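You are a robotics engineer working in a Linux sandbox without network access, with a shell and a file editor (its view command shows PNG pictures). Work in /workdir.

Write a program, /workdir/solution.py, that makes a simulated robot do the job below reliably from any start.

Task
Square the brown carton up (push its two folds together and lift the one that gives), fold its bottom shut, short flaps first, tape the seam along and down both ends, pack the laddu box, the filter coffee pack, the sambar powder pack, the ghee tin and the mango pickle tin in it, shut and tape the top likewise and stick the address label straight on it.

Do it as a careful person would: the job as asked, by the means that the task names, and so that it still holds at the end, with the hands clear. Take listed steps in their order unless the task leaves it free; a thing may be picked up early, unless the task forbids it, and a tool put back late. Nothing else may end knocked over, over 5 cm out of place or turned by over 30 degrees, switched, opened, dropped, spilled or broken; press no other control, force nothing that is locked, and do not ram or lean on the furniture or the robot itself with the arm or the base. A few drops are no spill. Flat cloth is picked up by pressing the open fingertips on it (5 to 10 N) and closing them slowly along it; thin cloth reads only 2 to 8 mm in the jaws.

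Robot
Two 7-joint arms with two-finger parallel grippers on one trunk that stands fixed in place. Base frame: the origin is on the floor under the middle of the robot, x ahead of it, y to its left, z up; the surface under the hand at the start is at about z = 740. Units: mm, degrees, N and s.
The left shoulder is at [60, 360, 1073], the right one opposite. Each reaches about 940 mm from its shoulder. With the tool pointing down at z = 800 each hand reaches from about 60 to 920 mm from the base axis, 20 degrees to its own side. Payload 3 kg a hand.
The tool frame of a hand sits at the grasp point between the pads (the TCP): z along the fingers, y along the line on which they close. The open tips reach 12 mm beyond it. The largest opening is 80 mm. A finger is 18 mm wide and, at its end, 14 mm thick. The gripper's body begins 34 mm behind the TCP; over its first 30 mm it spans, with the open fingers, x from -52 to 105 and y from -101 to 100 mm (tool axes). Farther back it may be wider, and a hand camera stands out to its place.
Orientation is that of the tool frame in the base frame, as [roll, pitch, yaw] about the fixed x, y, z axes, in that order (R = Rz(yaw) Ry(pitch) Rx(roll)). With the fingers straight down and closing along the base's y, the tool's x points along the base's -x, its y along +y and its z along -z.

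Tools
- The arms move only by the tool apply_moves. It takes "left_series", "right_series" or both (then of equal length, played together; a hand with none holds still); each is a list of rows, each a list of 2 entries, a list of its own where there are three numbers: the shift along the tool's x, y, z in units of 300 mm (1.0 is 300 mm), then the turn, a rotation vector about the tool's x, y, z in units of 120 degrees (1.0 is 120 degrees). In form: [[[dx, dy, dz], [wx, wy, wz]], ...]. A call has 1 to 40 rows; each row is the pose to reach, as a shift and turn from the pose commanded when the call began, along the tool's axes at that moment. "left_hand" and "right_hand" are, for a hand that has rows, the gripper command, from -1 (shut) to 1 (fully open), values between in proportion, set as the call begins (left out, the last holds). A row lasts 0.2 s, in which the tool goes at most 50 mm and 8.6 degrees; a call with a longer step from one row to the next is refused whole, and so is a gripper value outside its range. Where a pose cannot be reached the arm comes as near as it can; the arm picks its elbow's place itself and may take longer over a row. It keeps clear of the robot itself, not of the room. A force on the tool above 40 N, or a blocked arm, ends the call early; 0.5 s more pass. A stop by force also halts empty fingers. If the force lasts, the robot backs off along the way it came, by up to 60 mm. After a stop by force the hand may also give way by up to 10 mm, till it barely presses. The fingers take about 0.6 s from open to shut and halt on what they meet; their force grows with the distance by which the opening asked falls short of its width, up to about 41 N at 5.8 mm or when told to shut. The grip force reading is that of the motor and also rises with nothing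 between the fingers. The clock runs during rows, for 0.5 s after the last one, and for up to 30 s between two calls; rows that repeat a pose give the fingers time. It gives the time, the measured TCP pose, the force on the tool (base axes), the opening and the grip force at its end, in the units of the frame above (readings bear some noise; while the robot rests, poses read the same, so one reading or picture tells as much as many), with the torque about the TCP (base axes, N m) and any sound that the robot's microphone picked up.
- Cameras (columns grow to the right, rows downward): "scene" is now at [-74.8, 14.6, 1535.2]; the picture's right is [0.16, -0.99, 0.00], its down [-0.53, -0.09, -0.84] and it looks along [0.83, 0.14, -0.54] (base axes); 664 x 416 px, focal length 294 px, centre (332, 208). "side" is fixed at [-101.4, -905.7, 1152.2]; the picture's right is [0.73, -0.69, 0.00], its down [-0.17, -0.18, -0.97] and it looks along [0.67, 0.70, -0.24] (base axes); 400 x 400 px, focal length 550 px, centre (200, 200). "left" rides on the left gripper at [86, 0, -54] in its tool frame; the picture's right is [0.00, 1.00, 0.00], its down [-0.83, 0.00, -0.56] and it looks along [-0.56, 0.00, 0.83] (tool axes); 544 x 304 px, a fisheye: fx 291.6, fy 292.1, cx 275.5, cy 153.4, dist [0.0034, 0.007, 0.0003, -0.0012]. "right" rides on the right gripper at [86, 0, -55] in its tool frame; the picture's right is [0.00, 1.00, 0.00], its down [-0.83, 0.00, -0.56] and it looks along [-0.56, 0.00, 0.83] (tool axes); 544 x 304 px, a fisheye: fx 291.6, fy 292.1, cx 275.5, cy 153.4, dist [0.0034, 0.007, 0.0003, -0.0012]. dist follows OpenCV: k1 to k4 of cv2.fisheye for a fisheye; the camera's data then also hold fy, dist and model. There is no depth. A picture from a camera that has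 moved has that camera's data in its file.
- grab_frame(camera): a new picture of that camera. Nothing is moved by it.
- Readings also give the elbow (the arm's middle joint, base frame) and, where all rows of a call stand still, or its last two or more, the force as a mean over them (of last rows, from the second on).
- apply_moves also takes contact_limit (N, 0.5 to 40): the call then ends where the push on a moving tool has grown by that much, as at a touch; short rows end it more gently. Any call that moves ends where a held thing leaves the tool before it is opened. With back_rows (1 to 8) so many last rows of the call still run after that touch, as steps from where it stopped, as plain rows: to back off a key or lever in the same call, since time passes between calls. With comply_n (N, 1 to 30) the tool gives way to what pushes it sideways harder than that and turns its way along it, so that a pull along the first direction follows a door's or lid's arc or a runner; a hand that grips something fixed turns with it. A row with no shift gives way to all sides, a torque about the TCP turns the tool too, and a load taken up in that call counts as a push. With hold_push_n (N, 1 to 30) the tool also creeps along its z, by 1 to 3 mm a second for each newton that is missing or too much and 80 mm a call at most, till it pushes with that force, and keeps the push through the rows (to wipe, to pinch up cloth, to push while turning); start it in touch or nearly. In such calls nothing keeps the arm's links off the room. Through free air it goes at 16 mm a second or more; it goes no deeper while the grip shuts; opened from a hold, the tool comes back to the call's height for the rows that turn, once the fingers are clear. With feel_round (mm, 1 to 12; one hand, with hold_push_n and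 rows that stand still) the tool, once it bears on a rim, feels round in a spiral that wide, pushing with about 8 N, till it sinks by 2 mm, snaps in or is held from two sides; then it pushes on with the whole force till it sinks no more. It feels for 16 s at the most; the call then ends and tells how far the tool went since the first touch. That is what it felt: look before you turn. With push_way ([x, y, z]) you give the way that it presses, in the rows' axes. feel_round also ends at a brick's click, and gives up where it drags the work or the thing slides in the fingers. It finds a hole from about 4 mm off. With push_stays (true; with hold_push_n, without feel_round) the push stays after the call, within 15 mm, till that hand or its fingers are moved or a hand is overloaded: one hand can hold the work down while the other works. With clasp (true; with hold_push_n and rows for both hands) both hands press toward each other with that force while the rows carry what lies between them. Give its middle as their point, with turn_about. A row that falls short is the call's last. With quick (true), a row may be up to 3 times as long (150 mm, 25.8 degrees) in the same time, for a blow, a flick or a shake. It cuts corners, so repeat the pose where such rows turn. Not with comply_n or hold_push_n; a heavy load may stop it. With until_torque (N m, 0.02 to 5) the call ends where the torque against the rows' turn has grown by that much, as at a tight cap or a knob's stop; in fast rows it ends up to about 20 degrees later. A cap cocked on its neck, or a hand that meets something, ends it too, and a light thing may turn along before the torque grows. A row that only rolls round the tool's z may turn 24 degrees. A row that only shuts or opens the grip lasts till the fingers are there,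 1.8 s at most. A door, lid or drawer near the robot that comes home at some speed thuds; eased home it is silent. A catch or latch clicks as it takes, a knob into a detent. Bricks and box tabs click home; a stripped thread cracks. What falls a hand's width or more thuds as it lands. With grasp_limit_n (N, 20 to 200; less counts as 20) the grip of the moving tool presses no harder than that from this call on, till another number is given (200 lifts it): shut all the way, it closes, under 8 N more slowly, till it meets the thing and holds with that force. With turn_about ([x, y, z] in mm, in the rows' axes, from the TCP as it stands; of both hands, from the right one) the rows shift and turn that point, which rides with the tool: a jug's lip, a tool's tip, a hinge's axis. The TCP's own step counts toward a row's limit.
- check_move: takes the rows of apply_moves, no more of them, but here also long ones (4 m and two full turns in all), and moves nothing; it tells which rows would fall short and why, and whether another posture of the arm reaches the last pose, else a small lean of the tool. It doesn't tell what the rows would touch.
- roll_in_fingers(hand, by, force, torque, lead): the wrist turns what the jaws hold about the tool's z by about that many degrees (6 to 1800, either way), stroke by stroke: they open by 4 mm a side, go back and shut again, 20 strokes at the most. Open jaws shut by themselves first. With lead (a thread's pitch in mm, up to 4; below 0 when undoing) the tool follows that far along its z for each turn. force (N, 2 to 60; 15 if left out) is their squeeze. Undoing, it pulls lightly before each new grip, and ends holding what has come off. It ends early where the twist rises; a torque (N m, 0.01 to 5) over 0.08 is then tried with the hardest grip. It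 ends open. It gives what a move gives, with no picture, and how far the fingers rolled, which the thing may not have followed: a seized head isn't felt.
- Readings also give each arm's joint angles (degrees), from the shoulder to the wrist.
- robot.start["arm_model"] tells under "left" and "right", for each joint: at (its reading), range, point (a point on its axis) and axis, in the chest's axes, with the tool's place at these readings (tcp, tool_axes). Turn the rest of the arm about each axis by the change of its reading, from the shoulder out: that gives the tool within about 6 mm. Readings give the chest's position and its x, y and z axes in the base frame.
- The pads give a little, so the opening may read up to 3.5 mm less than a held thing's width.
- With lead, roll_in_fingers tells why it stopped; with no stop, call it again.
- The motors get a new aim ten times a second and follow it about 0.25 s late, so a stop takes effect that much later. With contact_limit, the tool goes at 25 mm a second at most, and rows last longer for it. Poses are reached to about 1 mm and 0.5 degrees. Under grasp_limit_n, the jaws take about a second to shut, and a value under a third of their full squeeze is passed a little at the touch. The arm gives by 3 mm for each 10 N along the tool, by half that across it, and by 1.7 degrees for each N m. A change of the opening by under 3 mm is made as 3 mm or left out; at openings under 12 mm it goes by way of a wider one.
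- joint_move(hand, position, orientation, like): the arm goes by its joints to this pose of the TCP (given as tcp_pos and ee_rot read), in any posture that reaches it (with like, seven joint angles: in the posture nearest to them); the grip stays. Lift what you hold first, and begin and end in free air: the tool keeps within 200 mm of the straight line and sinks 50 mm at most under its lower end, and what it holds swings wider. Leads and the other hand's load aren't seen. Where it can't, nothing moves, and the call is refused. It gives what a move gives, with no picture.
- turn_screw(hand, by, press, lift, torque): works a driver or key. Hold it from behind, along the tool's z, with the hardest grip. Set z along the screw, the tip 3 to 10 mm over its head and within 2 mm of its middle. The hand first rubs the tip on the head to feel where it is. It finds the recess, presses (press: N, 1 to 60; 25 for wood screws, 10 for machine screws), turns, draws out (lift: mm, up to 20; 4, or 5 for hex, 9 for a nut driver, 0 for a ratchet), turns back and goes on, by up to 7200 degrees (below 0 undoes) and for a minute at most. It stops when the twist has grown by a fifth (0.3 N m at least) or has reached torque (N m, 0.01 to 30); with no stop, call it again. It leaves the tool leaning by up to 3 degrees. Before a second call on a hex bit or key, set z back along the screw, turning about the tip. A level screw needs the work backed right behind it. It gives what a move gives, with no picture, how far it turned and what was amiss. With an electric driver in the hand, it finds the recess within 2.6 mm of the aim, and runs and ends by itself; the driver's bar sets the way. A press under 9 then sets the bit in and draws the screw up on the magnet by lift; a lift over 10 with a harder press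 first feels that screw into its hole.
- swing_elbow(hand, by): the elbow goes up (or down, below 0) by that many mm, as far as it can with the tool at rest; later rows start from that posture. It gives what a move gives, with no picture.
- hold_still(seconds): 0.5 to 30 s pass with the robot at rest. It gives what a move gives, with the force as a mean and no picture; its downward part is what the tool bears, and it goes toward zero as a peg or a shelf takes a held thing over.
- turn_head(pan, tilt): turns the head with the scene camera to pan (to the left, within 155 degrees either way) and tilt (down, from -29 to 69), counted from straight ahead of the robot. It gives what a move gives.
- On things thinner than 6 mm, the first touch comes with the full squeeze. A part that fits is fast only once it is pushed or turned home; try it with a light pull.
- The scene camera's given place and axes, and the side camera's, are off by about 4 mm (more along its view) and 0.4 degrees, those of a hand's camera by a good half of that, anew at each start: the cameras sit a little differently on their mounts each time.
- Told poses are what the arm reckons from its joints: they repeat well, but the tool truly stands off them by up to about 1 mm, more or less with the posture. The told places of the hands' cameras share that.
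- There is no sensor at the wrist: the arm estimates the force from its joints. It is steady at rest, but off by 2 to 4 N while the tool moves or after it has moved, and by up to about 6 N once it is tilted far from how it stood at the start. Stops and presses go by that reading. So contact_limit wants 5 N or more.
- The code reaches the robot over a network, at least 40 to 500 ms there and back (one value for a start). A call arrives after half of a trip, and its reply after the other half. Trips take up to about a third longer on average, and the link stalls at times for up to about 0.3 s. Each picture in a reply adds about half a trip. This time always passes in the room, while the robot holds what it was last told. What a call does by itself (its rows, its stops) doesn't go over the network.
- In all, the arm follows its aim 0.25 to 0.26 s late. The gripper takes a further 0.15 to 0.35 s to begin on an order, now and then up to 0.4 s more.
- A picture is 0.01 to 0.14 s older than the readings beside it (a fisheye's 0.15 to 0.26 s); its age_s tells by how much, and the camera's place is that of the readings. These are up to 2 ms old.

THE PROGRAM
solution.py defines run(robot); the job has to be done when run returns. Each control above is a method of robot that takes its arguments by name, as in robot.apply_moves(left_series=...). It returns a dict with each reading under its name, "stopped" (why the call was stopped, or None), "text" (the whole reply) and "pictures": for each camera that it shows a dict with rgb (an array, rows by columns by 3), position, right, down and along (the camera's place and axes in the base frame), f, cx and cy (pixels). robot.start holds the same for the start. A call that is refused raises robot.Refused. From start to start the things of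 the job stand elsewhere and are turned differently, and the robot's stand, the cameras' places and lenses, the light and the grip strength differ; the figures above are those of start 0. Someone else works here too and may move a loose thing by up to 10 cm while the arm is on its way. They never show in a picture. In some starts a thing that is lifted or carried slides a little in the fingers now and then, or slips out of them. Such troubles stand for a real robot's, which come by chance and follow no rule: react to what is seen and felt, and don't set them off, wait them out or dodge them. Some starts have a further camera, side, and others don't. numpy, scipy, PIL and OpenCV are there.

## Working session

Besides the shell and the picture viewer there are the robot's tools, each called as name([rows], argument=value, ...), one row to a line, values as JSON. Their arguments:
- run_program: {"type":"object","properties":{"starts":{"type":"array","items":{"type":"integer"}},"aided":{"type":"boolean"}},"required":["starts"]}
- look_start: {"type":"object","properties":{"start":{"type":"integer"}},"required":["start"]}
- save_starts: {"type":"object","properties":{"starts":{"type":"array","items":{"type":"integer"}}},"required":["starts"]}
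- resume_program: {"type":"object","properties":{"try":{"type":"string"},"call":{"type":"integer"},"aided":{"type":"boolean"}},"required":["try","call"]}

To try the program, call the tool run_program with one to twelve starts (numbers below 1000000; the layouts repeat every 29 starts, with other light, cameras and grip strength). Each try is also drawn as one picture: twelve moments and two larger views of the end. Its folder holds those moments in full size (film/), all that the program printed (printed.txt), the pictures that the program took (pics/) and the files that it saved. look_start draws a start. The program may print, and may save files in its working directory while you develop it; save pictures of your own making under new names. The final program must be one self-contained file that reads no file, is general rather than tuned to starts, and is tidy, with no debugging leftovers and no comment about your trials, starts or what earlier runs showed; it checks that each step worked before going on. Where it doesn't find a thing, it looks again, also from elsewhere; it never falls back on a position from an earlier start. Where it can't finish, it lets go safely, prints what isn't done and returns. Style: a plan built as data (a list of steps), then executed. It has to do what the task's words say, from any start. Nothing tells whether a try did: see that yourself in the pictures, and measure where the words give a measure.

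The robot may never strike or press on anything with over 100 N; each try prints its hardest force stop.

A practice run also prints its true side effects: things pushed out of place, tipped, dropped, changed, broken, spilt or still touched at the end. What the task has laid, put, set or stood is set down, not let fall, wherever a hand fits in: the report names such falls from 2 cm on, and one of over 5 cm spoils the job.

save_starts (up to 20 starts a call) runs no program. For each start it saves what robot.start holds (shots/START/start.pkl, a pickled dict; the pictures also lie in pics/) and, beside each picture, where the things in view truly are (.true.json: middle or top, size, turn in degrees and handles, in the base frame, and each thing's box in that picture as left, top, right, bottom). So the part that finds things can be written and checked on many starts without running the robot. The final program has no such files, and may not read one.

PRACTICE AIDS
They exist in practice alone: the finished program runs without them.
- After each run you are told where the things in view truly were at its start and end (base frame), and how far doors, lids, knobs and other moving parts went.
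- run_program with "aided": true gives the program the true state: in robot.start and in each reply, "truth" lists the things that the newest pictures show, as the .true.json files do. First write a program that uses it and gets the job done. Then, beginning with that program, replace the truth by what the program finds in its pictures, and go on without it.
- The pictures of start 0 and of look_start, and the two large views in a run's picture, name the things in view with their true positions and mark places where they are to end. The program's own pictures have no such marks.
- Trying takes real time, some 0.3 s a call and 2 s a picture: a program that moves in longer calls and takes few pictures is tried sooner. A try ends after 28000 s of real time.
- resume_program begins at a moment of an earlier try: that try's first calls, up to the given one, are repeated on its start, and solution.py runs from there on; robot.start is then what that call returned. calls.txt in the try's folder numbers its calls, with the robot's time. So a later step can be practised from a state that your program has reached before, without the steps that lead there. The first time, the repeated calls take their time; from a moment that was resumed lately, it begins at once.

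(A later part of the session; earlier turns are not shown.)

run_program(starts=[2067,2068,2069,2070,2074,2075,2076,2077,2078,2079])

```text
start 2067: the program ran to its end; ended at 893 s after 379 calls; force stops 0; side effects: none; picture: runs/148_start2067/film.png
truly, at the start (base frame, mm): brown carton middle [707.0, -99.0, 742.0], turned -108.0 degrees; laddu box middle [622.0, 257.0, 757.0], turned 33.0 degrees; brown carton inside top [664.0, -85.0, 818.0], turned -108.0 degrees; filter coffee pack middle [616.0, 112.0, 758.0], turned 15.0 degrees; sambar powder pack middle [824.0, 225.0, 755.0], turned 23.0 degrees; ghee tin middle [766.0, 113.0, 760.0], turned -89.0 degrees; mango pickle tin middle [852.0, 111.0, 760.0], turned -107.0 degrees; address label middle [944.0, -316.0, 815.0], turned -70.0 degrees; brown carton back bottom flap middle [576.0, -214.0, 751.0], turned to 0.0 degrees (shut 90.0, open 0.0); brown carton right bottom flap middle [569.0, -248.0, 744.0], turned to -0.0 degrees (shut 90.0, open 0.0); brown carton back wall middle [660.0, -241.0, 751.0], turned to 178.0 degrees (shut 90.0, open 0.0); brown carton front bottom flap middle [622.0, -71.0, 742.0], turned to 0.0 degrees (shut 90.0, open 0.0); brown carton left bottom flap middle [637.0, -39.0, 748.0], turned to 0.0 degrees (shut 90.0, open 0.0); brown carton back top flap middle [745.0, -269.0, 751.0], turned to 0.0 degrees (shut 90.0, open 0.0); brown carton left wall middle [717.0, -65.0, 748.0], turned to 2.0 degrees (shut 90.0, open 0.0); brown carton front top flap middle [791.0, -126.0, 742.0], turned to 0.0 degrees (shut 90.0, open 0.0)
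truly, at the end (base frame, mm): brown carton middle [755.0, -143.0, 792.0], turned -95.0 degrees; laddu box middle [681.0, -182.0, 765.0], turned -3.0 degrees; brown carton inside top [679.0, -136.0, 748.0], turned -95.0 degrees; filter coffee pack middle [689.0, -97.0, 765.0], turned -4.0 degrees; sambar powder pack middle [688.0, -98.0, 798.0], turned -3.0 degrees; ghee tin middle [653.0, -177.0, 802.0], turned -77.0 degrees; mango pickle tin middle [711.0, -180.0, 802.0], turned -98.0 degrees; address label middle [645.0, -137.0, 845.0], turned -5.0 degrees; brown carton right top flap middle [671.0, -212.0, 839.0], turned to 89.7 degrees (shut 90.0, open 0.0); brown carton back top flap middle [640.0, -138.0, 843.0], turned to 90.0 degrees (shut 90.0, open 0.0); brown carton right wall middle [668.0, -250.0, 792.0], turned to 87.9 degrees (shut 90.0, open 0.0); brown carton left top flap middle [686.0, -66.0, 839.0], turned to 89.7 degrees (shut 90.0, open 0.0); brown carton front top flap middle [717.0, -140.0, 843.0], turned to 90.0 degrees (shut 90.0, open 0.0); brown carton left wall middle [688.0, -28.0, 792.0], turned to 87.9 degrees (shut 90.0, open 0.0); brown carton back wall middle [602.0, -135.0, 792.0], turned to 92.1 degrees (shut 90.0, open 0.0); brown carton right bottom flap middle [671.0, -212.0, 745.0], turned to 89.7 degrees (shut 90.0, open 0.0)
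truly, parts that move: brown carton back bottom flap turns from 90 (shut) to 0 (open) degrees: 0 at the start, 0 to 90.3 on the way, 90 at the end; brown carton right bottom flap turns from 90 (shut) to 0 (open) degrees: -0 at the start, -0.1 to 142.3 on the way, 89.7 at the end; brown carton back wall turns from 90 (shut) to 0 (open) degrees: 178 at the start, 45 to 178 on the way, 92.1 at the end; brown carton front bottom flap turns from 90 (shut) to 0 (open) degrees: 0 at the start, 0 to 90.3 on the way, 90 at the end; brown carton left bottom flap turns from 90 (shut) to 0 (open) degrees: 0 at the start, 0 to 132.3 on the way, 89.7 at the end; brown carton back top flap turns from 90 (shut) to 0 (open) degrees: 0 at the start, -100.2 to 90.1 on the way, 90 at the end; brown carton left wall turns from 90 (shut) to 0 (open) degrees: 2 at the start, 2 to 135 on the way, 87.9 at the end; brown carton front top flap turns from 90 (shut) to 0 (open) degrees: 0 at the start, -101.4 to 90.1 on the way, 90 at the end
The carton is packed, taped and labelled.

start 2068: the program ran to its end; ended at 865 s after 382 calls; force stops 0; side effects: none; picture: runs/148_start2068/film.png
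truly, at the start (base frame, mm): brown carton middle [744.0, -97.0, 742.0], turned -120.0 degrees; laddu box middle [657.0, 213.0, 757.0], turned -1.0 degrees; brown carton inside top [706.0, -75.0, 818.0], turned -120.0 degrees; filter coffee pack middle [613.0, 106.0, 758.0], turned -2.0 degrees; sambar powder pack middle [813.0, 245.0, 755.0], turned -13.0 degrees; ghee tin middle [715.0, 110.0, 760.0], turned -109.0 degrees; mango pickle tin middle [843.0, 130.0, 760.0], turned -78.0 degrees; address label middle [903.0, -304.0, 815.0], turned -82.0 degrees; brown carton back wall middle [670.0, -227.0, 751.0], turned to 178.0 degrees (shut 90.0, open 0.0); brown carton right bottom flap middle [578.0, -215.0, 744.0], turned to -0.0 degrees (shut 90.0, open 0.0); brown carton back bottom flap middle [593.0, -182.0, 751.0], turned to 0.0 degrees (shut 90.0, open 0.0); brown carton back top flap middle [747.0, -271.0, 751.0], turned to 0.0 degrees (shut 90.0, open 0.0); brown carton front bottom flap middle [667.0, -53.0, 742.0], turned to 0.0 degrees (shut 90.0, open 0.0); red tape gun middle [789.0, -505.0, 769.0], turned 20.0 degrees; brown carton front top flap middle [821.0, -141.0, 742.0], turned to 0.0 degrees (shut 90.0, open 0.0); brown carton left wall middle [762.0, -66.0, 748.0], turned to 2.0 degrees (shut 90.0, open 0.0)
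truly, at the end (base frame, mm): brown carton middle [748.0, -137.0, 792.0], turned -94.0 degrees; laddu box middle [671.0, -176.0, 765.0], turned -3.0 degrees; brown carton inside top [672.0, -132.0, 748.0], turned -94.0 degrees; filter coffee pack middle [674.0, -92.0, 765.0], turned -3.0 degrees; sambar powder pack middle [675.0, -92.0, 798.0], turned -3.0 degrees; ghee tin middle [642.0, -170.0, 802.0], turned -96.0 degrees; mango pickle tin middle [699.0, -177.0, 802.0], turned -70.0 degrees; address label middle [638.0, -132.0, 845.0], turned -4.0 degrees; brown carton right top flap middle [666.0, -206.0, 839.0], turned to 89.7 degrees (shut 90.0, open 0.0); brown carton back top flap middle [633.0, -131.0, 843.0], turned to 90.0 degrees (shut 90.0, open 0.0); brown carton left top flap middle [677.0, -59.0, 839.0], turned to 89.7 degrees (shut 90.0, open 0.0); brown carton right wall middle [664.0, -244.0, 792.0], turned to 89.1 degrees (shut 90.0, open 0.0); brown carton front top flap middle [710.0, -135.0, 843.0], turned to 90.0 degrees (shut 90.0, open 0.0); brown carton left wall middle [679.0, -21.0, 792.0], turned to 89.1 degrees (shut 90.0, open 0.0); brown carton back wall middle [595.0, -129.0, 792.0], turned to 90.9 degrees (shut 90.0, open 0.0)
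truly, parts that move: brown carton back wall turns from 90 (shut) to 0 (open) degrees: 178 at the start, 45 to 178 on the way, 90.9 at the end; brown carton right bottom flap turns from 90 (shut) to 0 (open) degrees: -0 at the start, -0.1 to 143.9 on the way, 89.7 at the end; brown carton back bottom flap turns from 90 (shut) to 0 (open) degrees: 0 at the start, 0 to 90.3 on the way, 90 at the end; brown carton back top flap turns from 90 (shut) to 0 (open) degrees: 0 at the start, -100.6 to 90 on the way, 90 at the end; brown carton front bottom flap turns from 90 (shut) to 0 (open) degrees: 0 at the start, 0 to 90.3 on the way, 90 at the end; brown carton front top flap turns from 90 (shut) to 0 (open) degrees: 0 at the start, -103.3 to 90.1 on the way, 90 at the end; brown carton left wall turns from 90 (shut) to 0 (open) degrees: 2 at the start, 2 to 135 on the way, 89.1 at the end; brown carton left bottom flap turns from 90 (shut) to 0 (open) degrees: 0 at the start, 0 to 129.7 on the way, 89.7 at the end
The carton is packed, taped and labelled.

start 2069: the program ran to its end; ended at 866 s after 382 calls; force stops 0; side effects: none; picture: runs/148_start2069/film.png
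truly, at the start (base frame, mm): brown carton middle [719.0, -102.0, 742.0], turned -111.0 degrees; laddu box middle [612.0, 207.0, 757.0], turned 2.0 degrees; brown carton inside top [677.0, -87.0, 818.0], turned -111.0 degrees; filter coffee pack middle [662.0, 105.0, 758.0], turned -3.0 degrees; sambar powder pack middle [751.0, 248.0, 755.0], turned 13.0 degrees; ghee tin middle [760.0, 122.0, 760.0], turned -94.0 degrees; mango pickle tin middle [834.0, 119.0, 760.0], turned -91.0 degrees; address label middle [914.0, -266.0, 815.0], turned -106.0 degrees; brown carton back bottom flap middle [583.0, -211.0, 751.0], turned to 0.0 degrees (shut 90.0, open 0.0); brown carton back wall middle [666.0, -243.0, 751.0], turned to 178.0 degrees (shut 90.0, open 0.0); brown carton right bottom flap middle [574.0, -245.0, 744.0], turned to -0.0 degrees (shut 90.0, open 0.0); brown carton front bottom flap middle [636.0, -71.0, 742.0], turned to 0.0 degrees (shut 90.0, open 0.0); brown carton back top flap middle [749.0, -274.0, 751.0], turned to 0.0 degrees (shut 90.0, open 0.0); brown carton left bottom flap middle [652.0, -39.0, 748.0], turned to 0.0 degrees (shut 90.0, open 0.0); brown carton left wall middle [731.0, -69.0, 748.0], turned to 2.0 degrees (shut 90.0, open 0.0); brown carton front top flap middle [802.0, -134.0, 742.0], turned to 0.0 degrees (shut 90.0, open 0.0)
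truly, at the end (base frame, mm): brown carton middle [765.0, 7.0, 792.0], turned -95.0 degrees; laddu box middle [695.0, -32.0, 765.0], turned -5.0 degrees; brown carton inside top [689.0, 13.0, 748.0], turned -95.0 degrees; filter coffee pack middle [702.0, 55.0, 765.0], turned -5.0 degrees; sambar powder pack middle [700.0, 53.0, 798.0], turned -5.0 degrees; ghee tin middle [662.0, -25.0, 802.0], turned -84.0 degrees; mango pickle tin middle [721.0, -27.0, 802.0], turned -83.0 degrees; address label middle [658.0, 11.0, 845.0], turned -6.0 degrees; brown carton left top flap middle [696.0, 86.0, 839.0], turned to 89.7 degrees (shut 90.0, open 0.0); brown carton back top flap middle [650.0, 15.0, 843.0], turned to 90.0 degrees (shut 90.0, open 0.0); brown carton front top flap middle [727.0, 10.0, 843.0], turned to 90.0 degrees (shut 90.0, open 0.0); brown carton left wall middle [698.0, 124.0, 792.0], turned to 89.1 degrees (shut 90.0, open 0.0); brown carton right top flap middle [682.0, -61.0, 839.0], turned to 89.7 degrees (shut 90.0, open 0.0); brown carton back wall middle [612.0, 18.0, 792.0], turned to 90.9 degrees (shut 90.0, open 0.0); brown carton left bottom flap middle [696.0, 86.0, 745.0], turned to 89.7 degrees (shut 90.0, open 0.0); brown carton back bottom flap middle [650.0, 15.0, 742.0], turned to 90.0 degrees (shut 90.0, open 0.0)
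truly, parts that move: brown carton back bottom flap turns from 90 (shut) to 0 (open) degrees: 0 at the start, 0 to 90.3 on the way, 90 at the end; brown carton back wall turns from 90 (shut) to 0 (open) degrees: 178 at the start, 45 to 178 on the way, 90.9 at the end; brown carton right bottom flap turns from 90 (shut) to 0 (open) degrees: -0 at the start, -0.1 to 132.7 on the way, 89.7 at the end; brown carton front bottom flap turns from 90 (shut) to 0 (open) degrees: 0 at the start, 0 to 90.3 on the way, 90 at the end; brown carton back top flap turns from 90 (shut) to 0 (open) degrees: 0 at the start, -100.7 to 90 on the way, 90 at the end; brown carton left bottom flap turns from 90 (shut) to 0 (open) degrees: 0 at the start, 0 to 142.7 on the way, 89.7 at the end; brown carton left wall turns from 90 (shut) to 0 (open) degrees: 2 at the start, 2 to 135 on the way, 89.1 at the end; brown carton front top flap turns from 90 (shut) to 0 (open) degrees: 0 at the start, -101.4 to 90 on the way, 90 at the end
The carton is packed, taped and labelled.

start 2070: the program ran to its end; ended at 940 s after 379 calls; force stops 0; side effects: none; picture: runs/148_start2070/film.png
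truly, at the start (base frame, mm): brown carton middle [711.0, -82.0, 742.0], turned -100.0 degrees; laddu box middle [632.0, 244.0, 757.0], turned -22.0 degrees; brown carton inside top [667.0, -75.0, 818.0], turned -100.0 degrees; filter coffee pack middle [650.0, 126.0, 758.0], turned 24.0 degrees; sambar powder pack middle [850.0, 185.0, 755.0], turned -13.0 degrees; ghee tin middle [764.0, 86.0, 760.0], turned -91.0 degrees; mango pickle tin middle [842.0, 85.0, 760.0], turned -111.0 degrees; address label middle [929.0, -324.0, 815.0], turned -76.0 degrees; brown carton back bottom flap middle [598.0, -215.0, 751.0], turned to 0.0 degrees (shut 90.0, open 0.0); brown carton right bottom flap middle [596.0, -250.0, 744.0], turned to -0.0 degrees (shut 90.0, open 0.0); brown carton left bottom flap middle [634.0, -33.0, 748.0], turned to 0.0 degrees (shut 90.0, open 0.0); brown carton back wall middle [686.0, -230.0, 751.0], turned to 178.0 degrees (shut 90.0, open 0.0); brown carton right wall middle [680.0, -265.0, 744.0], turned to 2.0 degrees (shut 90.0, open 0.0); brown carton front bottom flap middle [624.0, -67.0, 742.0], turned to 0.0 degrees (shut 90.0, open 0.0); brown carton left wall middle [717.0, -48.0, 748.0], turned to 2.0 degrees (shut 90.0, open 0.0); brown carton back top flap middle [773.0, -245.0, 751.0], turned to 0.0 degrees (shut 90.0, open 0.0)
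truly, at the end (base frame, mm): brown carton middle [755.0, -141.0, 792.0], turned -94.0 degrees; laddu box middle [685.0, -186.0, 765.0], turned -3.0 degrees; brown carton inside top [678.0, -137.0, 748.0], turned -94.0 degrees; filter coffee pack middle [690.0, -100.0, 765.0], turned -3.0 degrees; sambar powder pack middle [690.0, -100.0, 798.0], turned -4.0 degrees; ghee tin middle [654.0, -180.0, 802.0], turned -82.0 degrees; mango pickle tin middle [712.0, -182.0, 802.0], turned -101.0 degrees; address label middle [642.0, -137.0, 845.0], turned -3.0 degrees; brown carton right top flap middle [673.0, -211.0, 839.0], turned to 89.9 degrees (shut 90.0, open 0.0); brown carton back top flap middle [640.0, -137.0, 843.0], turned to 90.2 degrees (shut 90.0, open 0.0); brown carton right wall middle [671.0, -250.0, 792.0], turned to 89.1 degrees (shut 90.0, open 0.0); brown carton left top flap middle [683.0, -64.0, 839.0], turned to 89.9 degrees (shut 90.0, open 0.0); brown carton front top flap middle [717.0, -139.0, 843.0], turned to 90.2 degrees (shut 90.0, open 0.0); brown carton left wall middle [685.0, -26.0, 792.0], turned to 89.1 degrees (shut 90.0, open 0.0); brown carton back wall middle [601.0, -134.0, 792.0], turned to 90.9 degrees (shut 90.0, open 0.0); brown carton right bottom flap middle [673.0, -211.0, 745.0], turned to 89.7 degrees (shut 90.0, open 0.0)
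truly, parts that move: brown carton back bottom flap turns from 90 (shut) to 0 (open) degrees: 0 at the start, -0.1 to 90.3 on the way, 90 at the end; brown carton right bottom flap turns from 90 (shut) to 0 (open) degrees: -0 at the start, -0.1 to 134.5 on the way, 89.7 at the end; brown carton left bottom flap turns from 90 (shut) to 0 (open) degrees: 0 at the start, 0 to 139.3 on the way, 89.7 at the end; brown carton back wall turns from 90 (shut) to 0 (open) degrees: 178 at the start, 45 to 178 on the way, 90.9 at the end; brown carton right wall turns from 90 (shut) to 0 (open) degrees: 2 at the start, 2 to 135 on the way, 89.1 at the end; brown carton front bottom flap turns from 90 (shut) to 0 (open) degrees: 0 at the start, 0 to 90.3 on the way, 90 at the end; brown carton left wall turns from 90 (shut) to 0 (open) degrees: 2 at the start, 2 to 135 on the way, 89.1 at the end; brown carton back top flap turns from 90 (shut) to 0 (open) degrees: 0 at the start, -100.7 to 90.3 on the way, 90.2 at the end
The carton is packed, taped and labelled.

start 2074: the program ran to its end; ended at 543 s after 256 calls; force stops 1, the hardest at 40 N; side effects: none; picture: runs/148_start2074/film.png
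truly, at the start (base frame, mm): brown carton middle [715.0, -65.0, 742.0], turned -90.0 degrees; laddu box middle [630.0, 240.0, 757.0], turned 2.0 degrees; brown carton inside top [670.0, -65.0, 818.0], turned -90.0 degrees; filter coffee pack middle [630.0, 130.0, 758.0], turned 2.0 degrees; sambar powder pack middle [775.0, 240.0, 755.0], turned 2.0 degrees; ghee tin middle [755.0, 135.0, 760.0], turned -90.0 degrees; mango pickle tin middle [850.0, 135.0, 760.0], turned -90.0 degrees; address label middle [920.0, -310.0, 815.0], turned -90.0 degrees; brown carton back bottom flap middle [626.0, -215.0, 751.0], turned to 0.0 degrees (shut 90.0, open 0.0); brown carton right bottom flap middle [630.0, -250.0, 744.0], turned to -0.0 degrees (shut 90.0, open 0.0); brown carton front bottom flap middle [626.0, -65.0, 742.0], turned to 0.0 degrees (shut 90.0, open 0.0); brown carton back wall middle [715.0, -215.0, 751.0], turned to 178.0 degrees (shut 90.0, open 0.0); brown carton left bottom flap middle [630.0, -30.0, 748.0], turned to 0.0 degrees (shut 90.0, open 0.0); brown carton right wall middle [715.0, -251.0, 744.0], turned to 2.0 degrees (shut 90.0, open 0.0); brown carton left wall middle [715.0, -30.0, 748.0], turned to 2.0 degrees (shut 90.0, open 0.0); brown carton back top flap middle [804.0, -215.0, 751.0], turned to 0.0 degrees (shut 90.0, open 0.0)
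truly, at the end (base frame, mm): brown carton middle [577.0, -218.0, 866.0], turned -96.0 degrees; laddu box middle [630.0, 240.0, 757.0], turned 2.0 degrees; brown carton inside top [653.0, -225.0, 911.0], turned -96.0 degrees; filter coffee pack middle [630.0, 130.0, 758.0], turned 2.0 degrees; sambar powder pack middle [775.0, 240.0, 755.0], turned 2.0 degrees; ghee tin middle [755.0, 135.0, 760.0], turned -90.0 degrees; mango pickle tin middle [850.0, 135.0, 760.0], turned -90.0 degrees; address label middle [920.0, -310.0, 815.0], turned -90.0 degrees; brown carton right bottom flap middle [646.0, -299.0, 913.0], turned to 90.0 degrees (shut 90.0, open 0.0); brown carton front bottom flap middle [615.0, -222.0, 917.0], turned to 90.3 degrees (shut 90.0, open 0.0); brown carton back bottom flap middle [692.0, -231.0, 917.0], turned to 90.3 degrees (shut 90.0, open 0.0); brown carton right wall middle [642.0, -337.0, 866.0], turned to 89.4 degrees (shut 90.0, open 0.0); brown carton left bottom flap middle [660.0, -153.0, 913.0], turned to 90.0 degrees (shut 90.0, open 0.0); brown carton back wall middle [730.0, -234.0, 866.0], turned to 90.6 degrees (shut 90.0, open 0.0); brown carton left wall middle [664.0, -115.0, 866.0], turned to 89.4 degrees (shut 90.0, open 0.0); brown carton right top flap middle [642.0, -337.0, 782.0], turned to 0.0 degrees (shut 90.0, open 0.0)
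truly, parts that move: brown carton back bottom flap turns from 90 (shut) to 0 (open) degrees: 0 at the start, 0 to 90.3 on the way, 90.3 at the end; brown carton right bottom flap turns from 90 (shut) to 0 (open) degrees: -0 at the start, -0.1 to 136.9 on the way, 90 at the end; brown carton front bottom flap turns from 90 (shut) to 0 (open) degrees: 0 at the start, 0 to 90.3 on the way, 90.3 at the end; brown carton back wall turns from 90 (shut) to 0 (open) degrees: 178 at the start, 45 to 178 on the way, 90.6 at the end; brown carton left bottom flap turns from 90 (shut) to 0 (open) degrees: 0 at the start, 0 to 138.3 on the way, 90 at the end; brown carton right wall turns from 90 (shut) to 0 (open) degrees: 2 at the start, 2 to 135 on the way, 89.4 at the end; brown carton left wall turns from 90 (shut) to 0 (open) degrees: 2 at the start, 2 to 135 on the way, 89.4 at the end; brown carton back top flap turns from 90 (shut) to 0 (open) degrees: 0 at the start, -0.3 to 2.2 on the way, 0.7 at the end
Trouble in 'tape the bottom': the arm stopped: stopped in row 1 (right hand): the held thing left the tool; the commanded pose is now the measured one
Trouble in 'tape the bottom': the arm stopped: stopped in row 5 (right hand): the held thing left the tool; the commanded pose is now the measured one
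Trouble in 'tape the bottom': the tape gun is not to be seen at its place
Trouble in 'tape the bottom': the tape gun is not to be seen at its place
Trouble in 'tape the bottom': the tape gun is not to be seen at its place
Trouble in 'tape the bottom': the tape gun is not to be seen at its place
Not done: tape the bottom; turn the carton upright; spread the top flaps; pack the laddu box; pack the filter coffee pack; pack the sambar powder pack; pack the ghee tin; pack the mango pickle tin; draw the carton to the left; fold the top shut; tape the top; stick the label on; press the label down

start 2075: the program ran to its end; ended at 973 s after 431 calls; force stops 0; side effects: none; picture: runs/148_start2075/film.png
truly, at the start (base frame, mm): brown carton middle [715.0, -65.0, 742.0], turned -90.0 degrees; laddu box middle [630.0, 240.0, 757.0], turned 2.0 degrees; brown carton inside top [670.0, -65.0, 818.0], turned -90.0 degrees; filter coffee pack middle [630.0, 130.0, 758.0], turned 2.0 degrees; sambar powder pack middle [775.0, 240.0, 755.0], turned 2.0 degrees; ghee tin middle [755.0, 135.0, 760.0], turned -90.0 degrees; mango pickle tin middle [850.0, 135.0, 760.0], turned -90.0 degrees; address label middle [920.0, -310.0, 815.0], turned -90.0 degrees; brown carton back bottom flap middle [626.0, -215.0, 751.0], turned to 0.0 degrees (shut 90.0, open 0.0); brown carton right bottom flap middle [630.0, -250.0, 744.0], turned to -0.0 degrees (shut 90.0, open 0.0); brown carton front bottom flap middle [626.0, -65.0, 742.0], turned to 0.0 degrees (shut 90.0, open 0.0); brown carton back wall middle [715.0, -215.0, 751.0], turned to 178.0 degrees (shut 90.0, open 0.0); brown carton left bottom flap middle [630.0, -30.0, 748.0], turned to 0.0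 degrees (shut 90.0, open 0.0); brown carton left wall middle [715.0, -30.0, 748.0], turned to 2.0 degrees (shut 90.0, open 0.0); brown carton back top flap middle [804.0, -215.0, 751.0], turned to 0.0 degrees (shut 90.0, open 0.0)
truly, at the end (base frame, mm): brown carton middle [754.0, -125.0, 792.0], turned -93.0 degrees; laddu box middle [677.0, -165.0, 765.0], turned -3.0 degrees; brown carton inside top [677.0, -121.0, 748.0], turned -93.0 degrees; filter coffee pack middle [683.0, -78.0, 765.0], turned -2.0 degrees; sambar powder pack middle [684.0, -81.0, 798.0], turned -3.0 degrees; ghee tin middle [644.0, -162.0, 802.0], turned -80.0 degrees; mango pickle tin middle [702.0, -162.0, 802.0], turned -82.0 degrees; address label middle [643.0, -113.0, 845.0], turned -3.0 degrees; brown carton right top flap middle [673.0, -194.0, 839.0], turned to 89.9 degrees (shut 90.0, open 0.0); brown carton left top flap middle [681.0, -47.0, 839.0], turned to 89.9 degrees (shut 90.0, open 0.0); brown carton right wall middle [671.0, -232.0, 792.0], turned to 90.0 degrees (shut 90.0, open 0.0); brown carton back top flap middle [638.0, -118.0, 843.0], turned to 90.2 degrees (shut 90.0, open 0.0); brown carton left wall middle [683.0, -9.0, 792.0], turned to 90.0 degrees (shut 90.0, open 0.0); brown carton front top flap middle [715.0, -123.0, 843.0], turned to 90.2 degrees (shut 90.0, open 0.0); brown carton back wall middle [600.0, -116.0, 792.0], turned to 90.0 degrees (shut 90.0, open 0.0); brown carton right bottom flap middle [673.0, -194.0, 745.0], turned to 89.7 degrees (shut 90.0, open 0.0)
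truly, parts that move: brown carton back bottom flap turns from 90 (shut) to 0 (open) degrees: 0 at the start, 0 to 90.3 on the way, 90 at the end; brown carton right bottom flap turns from 90 (shut) to 0 (open) degrees: -0 at the start, -0.1 to 138.9 on the way, 89.7 at the end; brown carton front bottom flap turns from 90 (shut) to 0 (open) degrees: 0 at the start, 0 to 90.3 on the way, 90 at the end; brown carton back wall turns from 90 (shut) to 0 (open) degrees: 178 at the start, 45 to 178 on the way, 90 at the end; brown carton left bottom flap turns from 90 (shut) to 0 (open) degrees: 0 at the start, 0 to 136.5 on the way, 89.7 at the end; brown carton left wall turns from 90 (shut) to 0 (open) degrees: 2 at the start, 2 to 135 on the way, 90 at the end; brown carton back top flap turns from 90 (shut) to 0 (open) degrees: 0 at the start, -100.4 to 90.3 on the way, 90.2 at the end; brown carton left top flap turns from 90 (shut) to 0 (open) degrees: 0 at the start, -104.1 to 101.8 on the way, 89.9 at the end
Trouble in 'pack the laddu box': the fingers do not get round the laddu box
Trouble in 'pack the laddu box': the arm stopped: stopped in row 4 (left hand): the held thing left the tool; the commanded pose is now the measured one
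The carton is packed, taped and labelled.

start 2076: the program ran to its end; ended at 940 s after 382 calls; force stops 0; side effects: none; picture: runs/148_start2076/film.png
truly, at the start (base frame, mm): brown carton middle [715.0, -65.0, 742.0], turned -90.0 degrees; laddu box middle [630.0, 240.0, 757.0], turned 2.0 degrees; brown carton inside top [670.0, -65.0, 818.0], turned -90.0 degrees; filter coffee pack middle [630.0, 130.0, 758.0], turned 2.0 degrees; sambar powder pack middle [775.0, 240.0, 755.0], turned 2.0 degrees; ghee tin middle [755.0, 135.0, 760.0], turned -90.0 degrees; mango pickle tin middle [850.0, 135.0, 760.0], turned -90.0 degrees; address label middle [920.0, -310.0, 815.0], turned -90.0 degrees; brown carton back bottom flap middle [626.0, -215.0, 751.0], turned to 0.0 degrees (shut 90.0, open 0.0); brown carton back wall middle [715.0, -215.0, 751.0], turned to 178.0 degrees (shut 90.0, open 0.0); brown carton back top flap middle [804.0, -215.0, 751.0], turned to 0.0 degrees (shut 90.0, open 0.0); brown carton front bottom flap middle [626.0, -65.0, 742.0], turned to 0.0 degrees (shut 90.0, open 0.0); red tape gun middle [744.0, -496.0, 769.0], turned 10.0 degrees; brown carton left bottom flap middle [630.0, -30.0, 748.0], turned to 0.0 degrees (shut 90.0, open 0.0); brown carton left wall middle [715.0, -30.0, 748.0], turned to 2.0 degrees (shut 90.0, open 0.0); brown carton front top flap middle [804.0, -65.0, 742.0], turned to 0.0 degrees (shut 90.0, open 0.0)
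truly, at the end (base frame, mm): brown carton middle [751.0, -128.0, 792.0], turned -93.0 degrees; laddu box middle [678.0, -170.0, 765.0], turned -2.0 degrees; brown carton inside top [674.0, -124.0, 748.0], turned -93.0 degrees; filter coffee pack middle [683.0, -84.0, 765.0], turned -3.0 degrees; sambar powder pack middle [683.0, -88.0, 798.0], turned -2.0 degrees; ghee tin middle [649.0, -166.0, 802.0], turned -80.0 degrees; mango pickle tin middle [706.0, -169.0, 802.0], turned -82.0 degrees; address label middle [638.0, -127.0, 845.0], turned -3.0 degrees; brown carton right top flap middle [670.0, -198.0, 839.0], turned to 89.9 degrees (shut 90.0, open 0.0); brown carton left top flap middle [679.0, -51.0, 839.0], turned to 89.9 degrees (shut 90.0, open 0.0); brown carton back top flap middle [636.0, -124.0, 843.0], turned to 90.2 degrees (shut 90.0, open 0.0); brown carton right wall middle [668.0, -236.0, 792.0], turned to 89.1 degrees (shut 90.0, open 0.0); brown carton front top flap middle [713.0, -126.0, 843.0], turned to 90.2 degrees (shut 90.0, open 0.0); brown carton left wall middle [680.0, -13.0, 792.0], turned to 89.1 degrees (shut 90.0, open 0.0); brown carton back wall middle [597.0, -122.0, 792.0], turned to 90.9 degrees (shut 90.0, open 0.0); red tape gun middle [736.0, -503.0, 769.0], turned 10.0 degrees
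truly, parts that move: brown carton back bottom flap turns from 90 (shut) to 0 (open) degrees: 0 at the start, 0 to 90.3 on the way, 90 at the end; brown carton back wall turns from 90 (shut) to 0 (open) degrees: 178 at the start, 45 to 178 on the way, 90.9 at the end; brown carton back top flap turns from 90 (shut) to 0 (open) degrees: 0 at the start, -101.3 to 90.3 on the way, 90.2 at the end; brown carton front bottom flap turns from 90 (shut) to 0 (open) degrees: 0 at the start, 0 to 90.3 on the way, 90 at the end; brown carton left bottom flap turns from 90 (shut) to 0 (open) degrees: 0 at the start, 0 to 139 on the way, 89.7 at the end; brown carton left wall turns from 90 (shut) to 0 (open) degrees: 2 at the start, 2 to 135 on the way, 89.1 at the end; brown carton front top flap turns from 90 (shut) to 0 (open) degrees: 0 at the start, -100.9 to 90.3 on the way, 90.2 at the end; brown carton left top flap turns from 90 (shut) to 0 (open) degrees: 0 at the start, -103.8 to 101.1 on the way, 89.9 at the end
The carton is packed, taped and labelled.

start 2077: the program ran to its end; ended at 915 s after 407 calls; force stops 0; side effects: none; picture: runs/148_start2077/film.png
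truly, at the start (base frame, mm): brown carton middle [715.0, -65.0, 742.0], turned -90.0 degrees; laddu box middle [630.0, 240.0, 757.0], turned 2.0 degrees; brown carton inside top [670.0, -65.0, 818.0], turned -90.0 degrees; filter coffee pack middle [630.0, 130.0, 758.0], turned 2.0 degrees; sambar powder pack middle [775.0, 240.0, 755.0], turned 2.0 degrees; ghee tin middle [755.0, 135.0, 760.0], turned -90.0 degrees; mango pickle tin middle [850.0, 135.0, 760.0], turned -90.0 degrees; address label middle [920.0, -310.0, 815.0], turned -90.0 degrees; brown carton back bottom flap middle [626.0, -215.0, 751.0], turned to 0.0 degrees (shut 90.0, open 0.0); brown carton right bottom flap middle [630.0, -250.0, 744.0], turned to -0.0 degrees (shut 90.0, open 0.0); brown carton back wall middle [715.0, -215.0, 751.0], turned to 178.0 degrees (shut 90.0, open 0.0); brown carton right wall middle [715.0, -251.0, 744.0], turned to 2.0 degrees (shut 90.0, open 0.0); brown carton back top flap middle [804.0, -215.0, 751.0], turned to 0.0 degrees (shut 90.0, open 0.0); brown carton front bottom flap middle [626.0, -65.0, 742.0], turned to 0.0 degrees (shut 90.0, open 0.0); brown carton left bottom flap middle [630.0, -30.0, 748.0], turned to 0.0 degrees (shut 90.0, open 0.0); red tape gun middle [744.0, -496.0, 769.0], turned 10.0 degrees
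truly, at the end (base frame, mm): brown carton middle [753.0, -126.0, 792.0], turned -91.0 degrees; laddu box middle [681.0, -171.0, 765.0], turned 1.0 degrees; brown carton inside top [676.0, -125.0, 748.0], turned -91.0 degrees; filter coffee pack middle [680.0, -83.0, 765.0], turned -1.0 degrees; sambar powder pack middle [682.0, -88.0, 798.0], turned -1.0 degrees; ghee tin middle [650.0, -166.0, 802.0], turned -77.0 degrees; mango pickle tin middle [707.0, -165.0, 802.0], turned -80.0 degrees; address label middle [644.0, -128.0, 845.0], turned 0.0 degrees; brown carton right top flap middle [674.0, -199.0, 839.0], turned to 89.9 degrees (shut 90.0, open 0.0); brown carton left top flap middle [678.0, -52.0, 839.0], turned to 89.9 degrees (shut 90.0, open 0.0); brown carton back top flap middle [638.0, -125.0, 843.0], turned to 90.3 degrees (shut 90.0, open 0.0); brown carton right wall middle [674.0, -237.0, 792.0], turned to 89.4 degrees (shut 90.0, open 0.0); brown carton front top flap middle [715.0, -125.0, 843.0], turned to 90.2 degrees (shut 90.0, open 0.0); brown carton left wall middle [678.0, -14.0, 792.0], turned to 89.4 degrees (shut 90.0, open 0.0); brown carton back wall middle [599.0, -125.0, 792.0], turned to 90.6 degrees (shut 90.0, open 0.0); brown carton right bottom flap middle [674.0, -199.0, 745.0], turned to 89.7 degrees (shut 90.0, open 0.0)
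truly, parts that move: brown carton back bottom flap turns from 90 (shut) to 0 (open) degrees: 0 at the start, 0 to 90.3 on the way, 90 at the end; brown carton right bottom flap turns from 90 (shut) to 0 (open) degrees: -0 at the start, -0.1 to 129.5 on the way, 89.7 at the end; brown carton back wall turns from 90 (shut) to 0 (open) degrees: 178 at the start, 45 to 178 on the way, 90.6 at the end; brown carton right wall turns from 90 (shut) to 0 (open) degrees: 2 at the start, 2 to 135 on the way, 89.4 at the end; brown carton back top flap turns from 90 (shut) to 0 (open) degrees: 0 at the start, -100.9 to 90.3 on the way, 90.3 at the end; brown carton front bottom flap turns from 90 (shut) to 0 (open) degrees: 0 at the start, 0 to 90.3 on the way, 90 at the end; brown carton left bottom flap turns from 90 (shut) to 0 (open) degrees: 0 at the start, 0 to 143.4 on the way, 89.7 at the end; brown carton left wall turns from 90 (shut) to 0 (open) degrees: 2 at the start, 2 to 135 on the way, 89.4 at the end
Trouble in 'pack the laddu box': the arm stopped: stopped in row 5 (left hand): the held thing left the tool; the commanded pose is now the measured one
The carton is packed, taped and labelled.

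start 2078: the program ran to its end; ended at 1071 s after 463 calls; force stops 0; side effects: none; picture: runs/148_start2078/film.png
truly, at the start (base frame, mm): brown carton middle [715.0, -65.0, 742.0], turned -90.0 degrees; laddu box middle [630.0, 240.0, 757.0], turned 2.0 degrees; brown carton inside top [670.0, -65.0, 818.0], turned -90.0 degrees; filter coffee pack middle [630.0, 130.0, 758.0], turned 2.0 degrees; sambar powder pack middle [775.0, 240.0, 755.0], turned 2.0 degrees; ghee tin middle [755.0, 135.0, 760.0], turned -90.0 degrees; mango pickle tin middle [850.0, 135.0, 760.0], turned -90.0 degrees; address label middle [920.0, -310.0, 815.0], turned -90.0 degrees; brown carton back bottom flap middle [626.0, -215.0, 751.0], turned to 0.0 degrees (shut 90.0, open 0.0); brown carton right bottom flap middle [630.0, -250.0, 744.0], turned to -0.0 degrees (shut 90.0, open 0.0); brown carton back wall middle [715.0, -215.0, 751.0], turned to 178.0 degrees (shut 90.0, open 0.0); brown carton right wall middle [715.0, -251.0, 744.0], turned to 2.0 degrees (shut 90.0, open 0.0); brown carton front bottom flap middle [626.0, -65.0, 742.0], turned to 0.0 degrees (shut 90.0, open 0.0); brown carton left bottom flap middle [630.0, -30.0, 748.0], turned to 0.0 degrees (shut 90.0, open 0.0); brown carton back top flap middle [804.0, -215.0, 751.0], turned to 0.0 degrees (shut 90.0, open 0.0); brown carton left wall middle [715.0, -30.0, 748.0], turned to 2.0 degrees (shut 90.0, open 0.0)
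truly, at the end (base frame, mm): brown carton middle [756.0, -131.0, 792.0], turned -94.0 degrees; laddu box middle [686.0, -173.0, 765.0], turned -2.0 degrees; brown carton inside top [680.0, -126.0, 748.0], turned -94.0 degrees; filter coffee pack middle [690.0, -88.0, 765.0], turned -3.0 degrees; sambar powder pack middle [690.0, -91.0, 798.0], turned -3.0 degrees; ghee tin middle [657.0, -169.0, 802.0], turned -80.0 degrees; mango pickle tin middle [716.0, -170.0, 802.0], turned -82.0 degrees; address label middle [648.0, -127.0, 845.0], turned -3.0 degrees; brown carton right top flap middle [673.0, -202.0, 839.0], turned to 89.8 degrees (shut 90.0, open 0.0); brown carton left top flap middle [685.0, -55.0, 839.0], turned to 89.8 degrees (shut 90.0, open 0.0); brown carton back top flap middle [641.0, -128.0, 843.0], turned to 90.2 degrees (shut 90.0, open 0.0); brown carton right wall middle [672.0, -240.0, 792.0], turned to 88.3 degrees (shut 90.0, open 0.0); brown carton front top flap middle [718.0, -129.0, 843.0], turned to 90.1 degrees (shut 90.0, open 0.0); brown carton left wall middle [687.0, -17.0, 792.0], turned to 88.3 degrees (shut 90.0, open 0.0); brown carton back wall middle [603.0, -125.0, 792.0], turned to 91.7 degrees (shut 90.0, open 0.0); brown carton right bottom flap middle [673.0, -202.0, 745.0], turned to 89.7 degrees (shut 90.0, open 0.0)
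truly, parts that move: brown carton back bottom flap turns from 90 (shut) to 0 (open) degrees: 0 at the start, -0.2 to 90.3 on the way, 90 at the end; brown carton right bottom flap turns from 90 (shut) to 0 (open) degrees: -0 at the start, -0.1 to 135.3 on the way, 89.7 at the end; brown carton back wall turns from 90 (shut) to 0 (open) degrees: 178 at the start, 45 to 178 on the way, 91.7 at the end; brown carton right wall turns from 90 (shut) to 0 (open) degrees: 2 at the start, 2 to 135 on the way, 88.3 at the end; brown carton front bottom flap turns from 90 (shut) to 0 (open) degrees: 0 at the start, -0.1 to 90.3 on the way, 90 at the end; brown carton left bottom flap turns from 90 (shut) to 0 (open) degrees: 0 at the start, 0 to 140 on the way, 89.7 at the end; brown carton back top flap turns from 90 (shut) to 0 (open) degrees: 0 at the start, -101.7 to 90.2 on the way, 90.2 at the end; brown carton left wall turns from 90 (shut) to 0 (open) degrees: 2 at the start, 2 to 135 on the way, 88.3 at the end
Trouble in 'tape the top': the arm stopped: stopped in row 22 (right hand): the held thing left the tool; the commanded pose is now the measured one
The carton is packed, taped and labelled.

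start 2079: the program ran to its end; ended at 121 s after 68 calls; force stops 1, the hardest at 40 N; side effects: none; picture: runs/148_start2079/film.png
truly, at the start (base frame, mm): brown carton middle [715.0, -65.0, 742.0], turned -90.0 degrees; laddu box middle [630.0, 240.0, 757.0], turned 2.0 degrees; brown carton inside top [670.0, -65.0, 818.0], turned -90.0 degrees; filter coffee pack middle [630.0, 130.0, 758.0], turned 2.0 degrees; sambar powder pack middle [775.0, 240.0, 755.0], turned 2.0 degrees; ghee tin middle [755.0, 135.0, 760.0], turned -90.0 degrees; mango pickle tin middle [850.0, 135.0, 760.0], turned -90.0 degrees; address label middle [920.0, -310.0, 815.0], turned -90.0 degrees; brown carton back bottom flap middle [626.0, -215.0, 751.0], turned to 0.0 degrees (shut 90.0, open 0.0); brown carton back wall middle [715.0, -215.0, 751.0], turned to 178.0 degrees (shut 90.0, open 0.0); brown carton front bottom flap middle [626.0, -65.0, 742.0], turned to 0.0 degrees (shut 90.0, open 0.0); brown carton left bottom flap middle [630.0, -30.0, 748.0], turned to 0.0 degrees (shut 90.0, open 0.0); brown carton left wall middle [715.0, -30.0, 748.0], turned to 2.0 degrees (shut 90.0, open 0.0); brown carton back top flap middle [804.0, -215.0, 751.0], turned to 0.0 degrees (shut 90.0, open 0.0); red tape gun middle [744.0, -496.0, 769.0], turned 10.0 degrees; brown carton front top flap middle [804.0, -65.0, 742.0], turned to 0.0 degrees (shut 90.0, open 0.0)
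truly, at the end (base frame, mm): brown carton middle [646.0, -211.0, 742.0], turned -100.0 degrees; laddu box middle [630.0, 240.0, 757.0], turned 2.0 degrees; brown carton inside top [602.0, -203.0, 818.0], turned -100.0 degrees; filter coffee pack middle [630.0, 130.0, 758.0], turned 2.0 degrees; sambar powder pack middle [775.0, 240.0, 755.0], turned 2.0 degrees; ghee tin middle [755.0, 135.0, 760.0], turned -90.0 degrees; mango pickle tin middle [850.0, 135.0, 760.0], turned -90.0 degrees; address label middle [920.0, -310.0, 815.0], turned -90.0 degrees; brown carton back wall middle [644.0, -218.0, 895.0], turned to 92.6 degrees (shut 90.0, open 0.0); brown carton back bottom flap middle [557.0, -202.0, 895.0], turned to 0.5 degrees (shut 90.0, open 0.0); brown carton back top flap middle [732.0, -233.0, 895.0], turned to 0.0 degrees (shut 90.0, open 0.0); brown carton right wall middle [625.0, -324.0, 819.0], turned to 87.4 degrees (shut 90.0, open 0.0); brown carton right bottom flap middle [542.0, -310.0, 818.0], turned to -0.1 degrees (shut 90.0, open 0.0); brown carton right top flap middle [709.0, -339.0, 818.0], turned to 0.0 degrees (shut 90.0, open 0.0); brown carton left bottom flap middle [581.0, -90.0, 819.0], turned to 0.4 degrees (shut 90.0, open 0.0); brown carton left wall middle [665.0, -104.0, 819.0], turned to 87.4 degrees (shut 90.0, open 0.0)
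truly, parts that move: brown carton back bottom flap turns from 90 (shut) to 0 (open) degrees: 0 at the start, 0 to 0.5 on the way, 0.5 at the end; brown carton back wall turns from 90 (shut) to 0 (open) degrees: 178 at the start, 45 to 178 on the way, 92.6 at the end; brown carton front bottom flap turns from 90 (shut) to 0 (open) degrees: 0 at the start, 0 to 0 on the way, 0 at the end; brown carton left bottom flap turns from 90 (shut) to 0 (open) degrees: 0 at the start, 0 to 0.4 on the way, 0.4 at the end; brown carton left wall turns from 90 (shut) to 0 (open) degrees: 2 at the start, 2 to 135 on the way, 87.4 at the end; brown carton back top flap turns from 90 (shut) to 0 (open) degrees: 0 at the start, 0 to 0 on the way, 0 at the end; brown carton front top flap turns from 90 (shut) to 0 (open) degrees: 0 at the start, 0 to 0 on the way, 0 at the end; brown carton left top flap turns from 90 (shut) to 0 (open) degrees: 0 at the start, 0 to 0 on the way, -0 at the end
Trouble in 'square the carton up': the arm stopped: stopped in row 6 (left hand): the force on the tool passed its limit at 40 N (the readings are from after the stop); the commanded pose is now the measured one
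Trouble in 'square the carton up': the carton is not to be seen at its place
Trouble in 'square the carton up': the carton is not to be seen at its place
Not done: square the carton up; stand the carton bottom up; fold the bottom shut; tape the bottom; turn the carton upright; spread the top flaps; pack the laddu box; pack the filter coffee pack; pack the sambar powder pack; pack the ghee tin; pack the mango pickle tin; draw the carton to the left; fold the top shut; tape the top; stick the label on; press the label down
```

```bash
cd /workdir; md5sum solution.py; sed -n 18,68p runs/148_start2079/calls.txt | tr '\n' ';'; ls runs/148_start2079/pics/*.png | xargs -n1 basename | tr '\n' ' '; echo; ls runs/148_start2074/pics/*.png | xargs -n1 basename | tail -n +20 | tr '\n' ' '
```

```text
f12bc92537ecd28c02cb6222e2408288  solution.py
18 29.6 s apply_moves;19 29.8 s grab_frame;20 30.1 s grab_frame;21 34.4 s apply_moves;22 37.3 s apply_moves;23 41.4 s apply_moves;24 46.4 s apply_moves;25 48.7 s apply_moves;26 53.8 s apply_moves;27 57.5 s apply_moves;28 59.3 s apply_moves;29 61.2 s apply_moves;30 62.6 s apply_moves;31 66.3 s apply_moves;32 68.2 s apply_moves;33 71.0 s apply_moves;34 74.6 s joint_move;35 77.4 s joint_move;36 79.2 s apply_moves;37 79.6 s grab_frame;38 79.9 s grab_frame;39 82.5 s apply_moves;40 83.9 s apply_moves;41 85.8 s apply_moves;42 87.2 s apply_moves;43 89.4 s joint_move;44 90.8 s joint_move;45 92.5 s joint_move;46 93.5 s joint_move;47 94.4 s apply_moves;48 94.6 s grab_frame;49 94.9 s grab_frame;50 96.9 s apply_moves;51 97.1 s grab_frame;52 97.4 s grab_frame;53 100.2 s apply_moves;54 100.4 s grab_frame;55 100.7 s grab_frame;56 104.8 s apply_moves;57 105.0 s grab_frame;58 105.4 s grab_frame;59 105.7 s grab_frame;60 109.7 s apply_moves;61 109.9 s grab_frame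;62 110.3 s grab_frame;63 113.2 s apply_moves;64 114.5 s apply_moves;65 116.8 s apply_moves;66 118.1 s apply_moves;67 119.9 s joint_move;68 121.4 s joint_move;000_left.png 000_right.png 000_scene.png 000_side.png 004_left.png 005_right.png 011_left.png 012_right.png 015_left.png 016_right.png 024_left.png 025_right.png 048_left.png 050_right.png 062_left.png 063_right.png 066_left.png 067_right.png 069_left.png 070_right.png 073_left.png 074_right.png 075_scene.png 077_left.png 078_right.png 
066_right.png 078_right.png 105_right.png 107_right.png 109_right.png 115_right.png 133_left.png 134_right.png 137_left.png 138_right.png 141_right.png 152_left.png 153_right.png 156_left.png 157_right.png 161_right.png 164_right.png 169_right.png 174_right.png 179_right.png 195_right.png 212_left.png 213_right.png 215_left.png 216_right.png 218_left.png 219_right.png 223_right.png 233_left.png 234_right.png 238_left.png 239_right.png 242_left.png 243_right.png 246_right.png 256_left.png 257_right.png 262_left.png 263_right.png 265_left.png 266_right.png 269_right.png 280_left.png 281_right.png 285_left.png 286_right.png 288_left.png 289_right.png 292_right.png 
```

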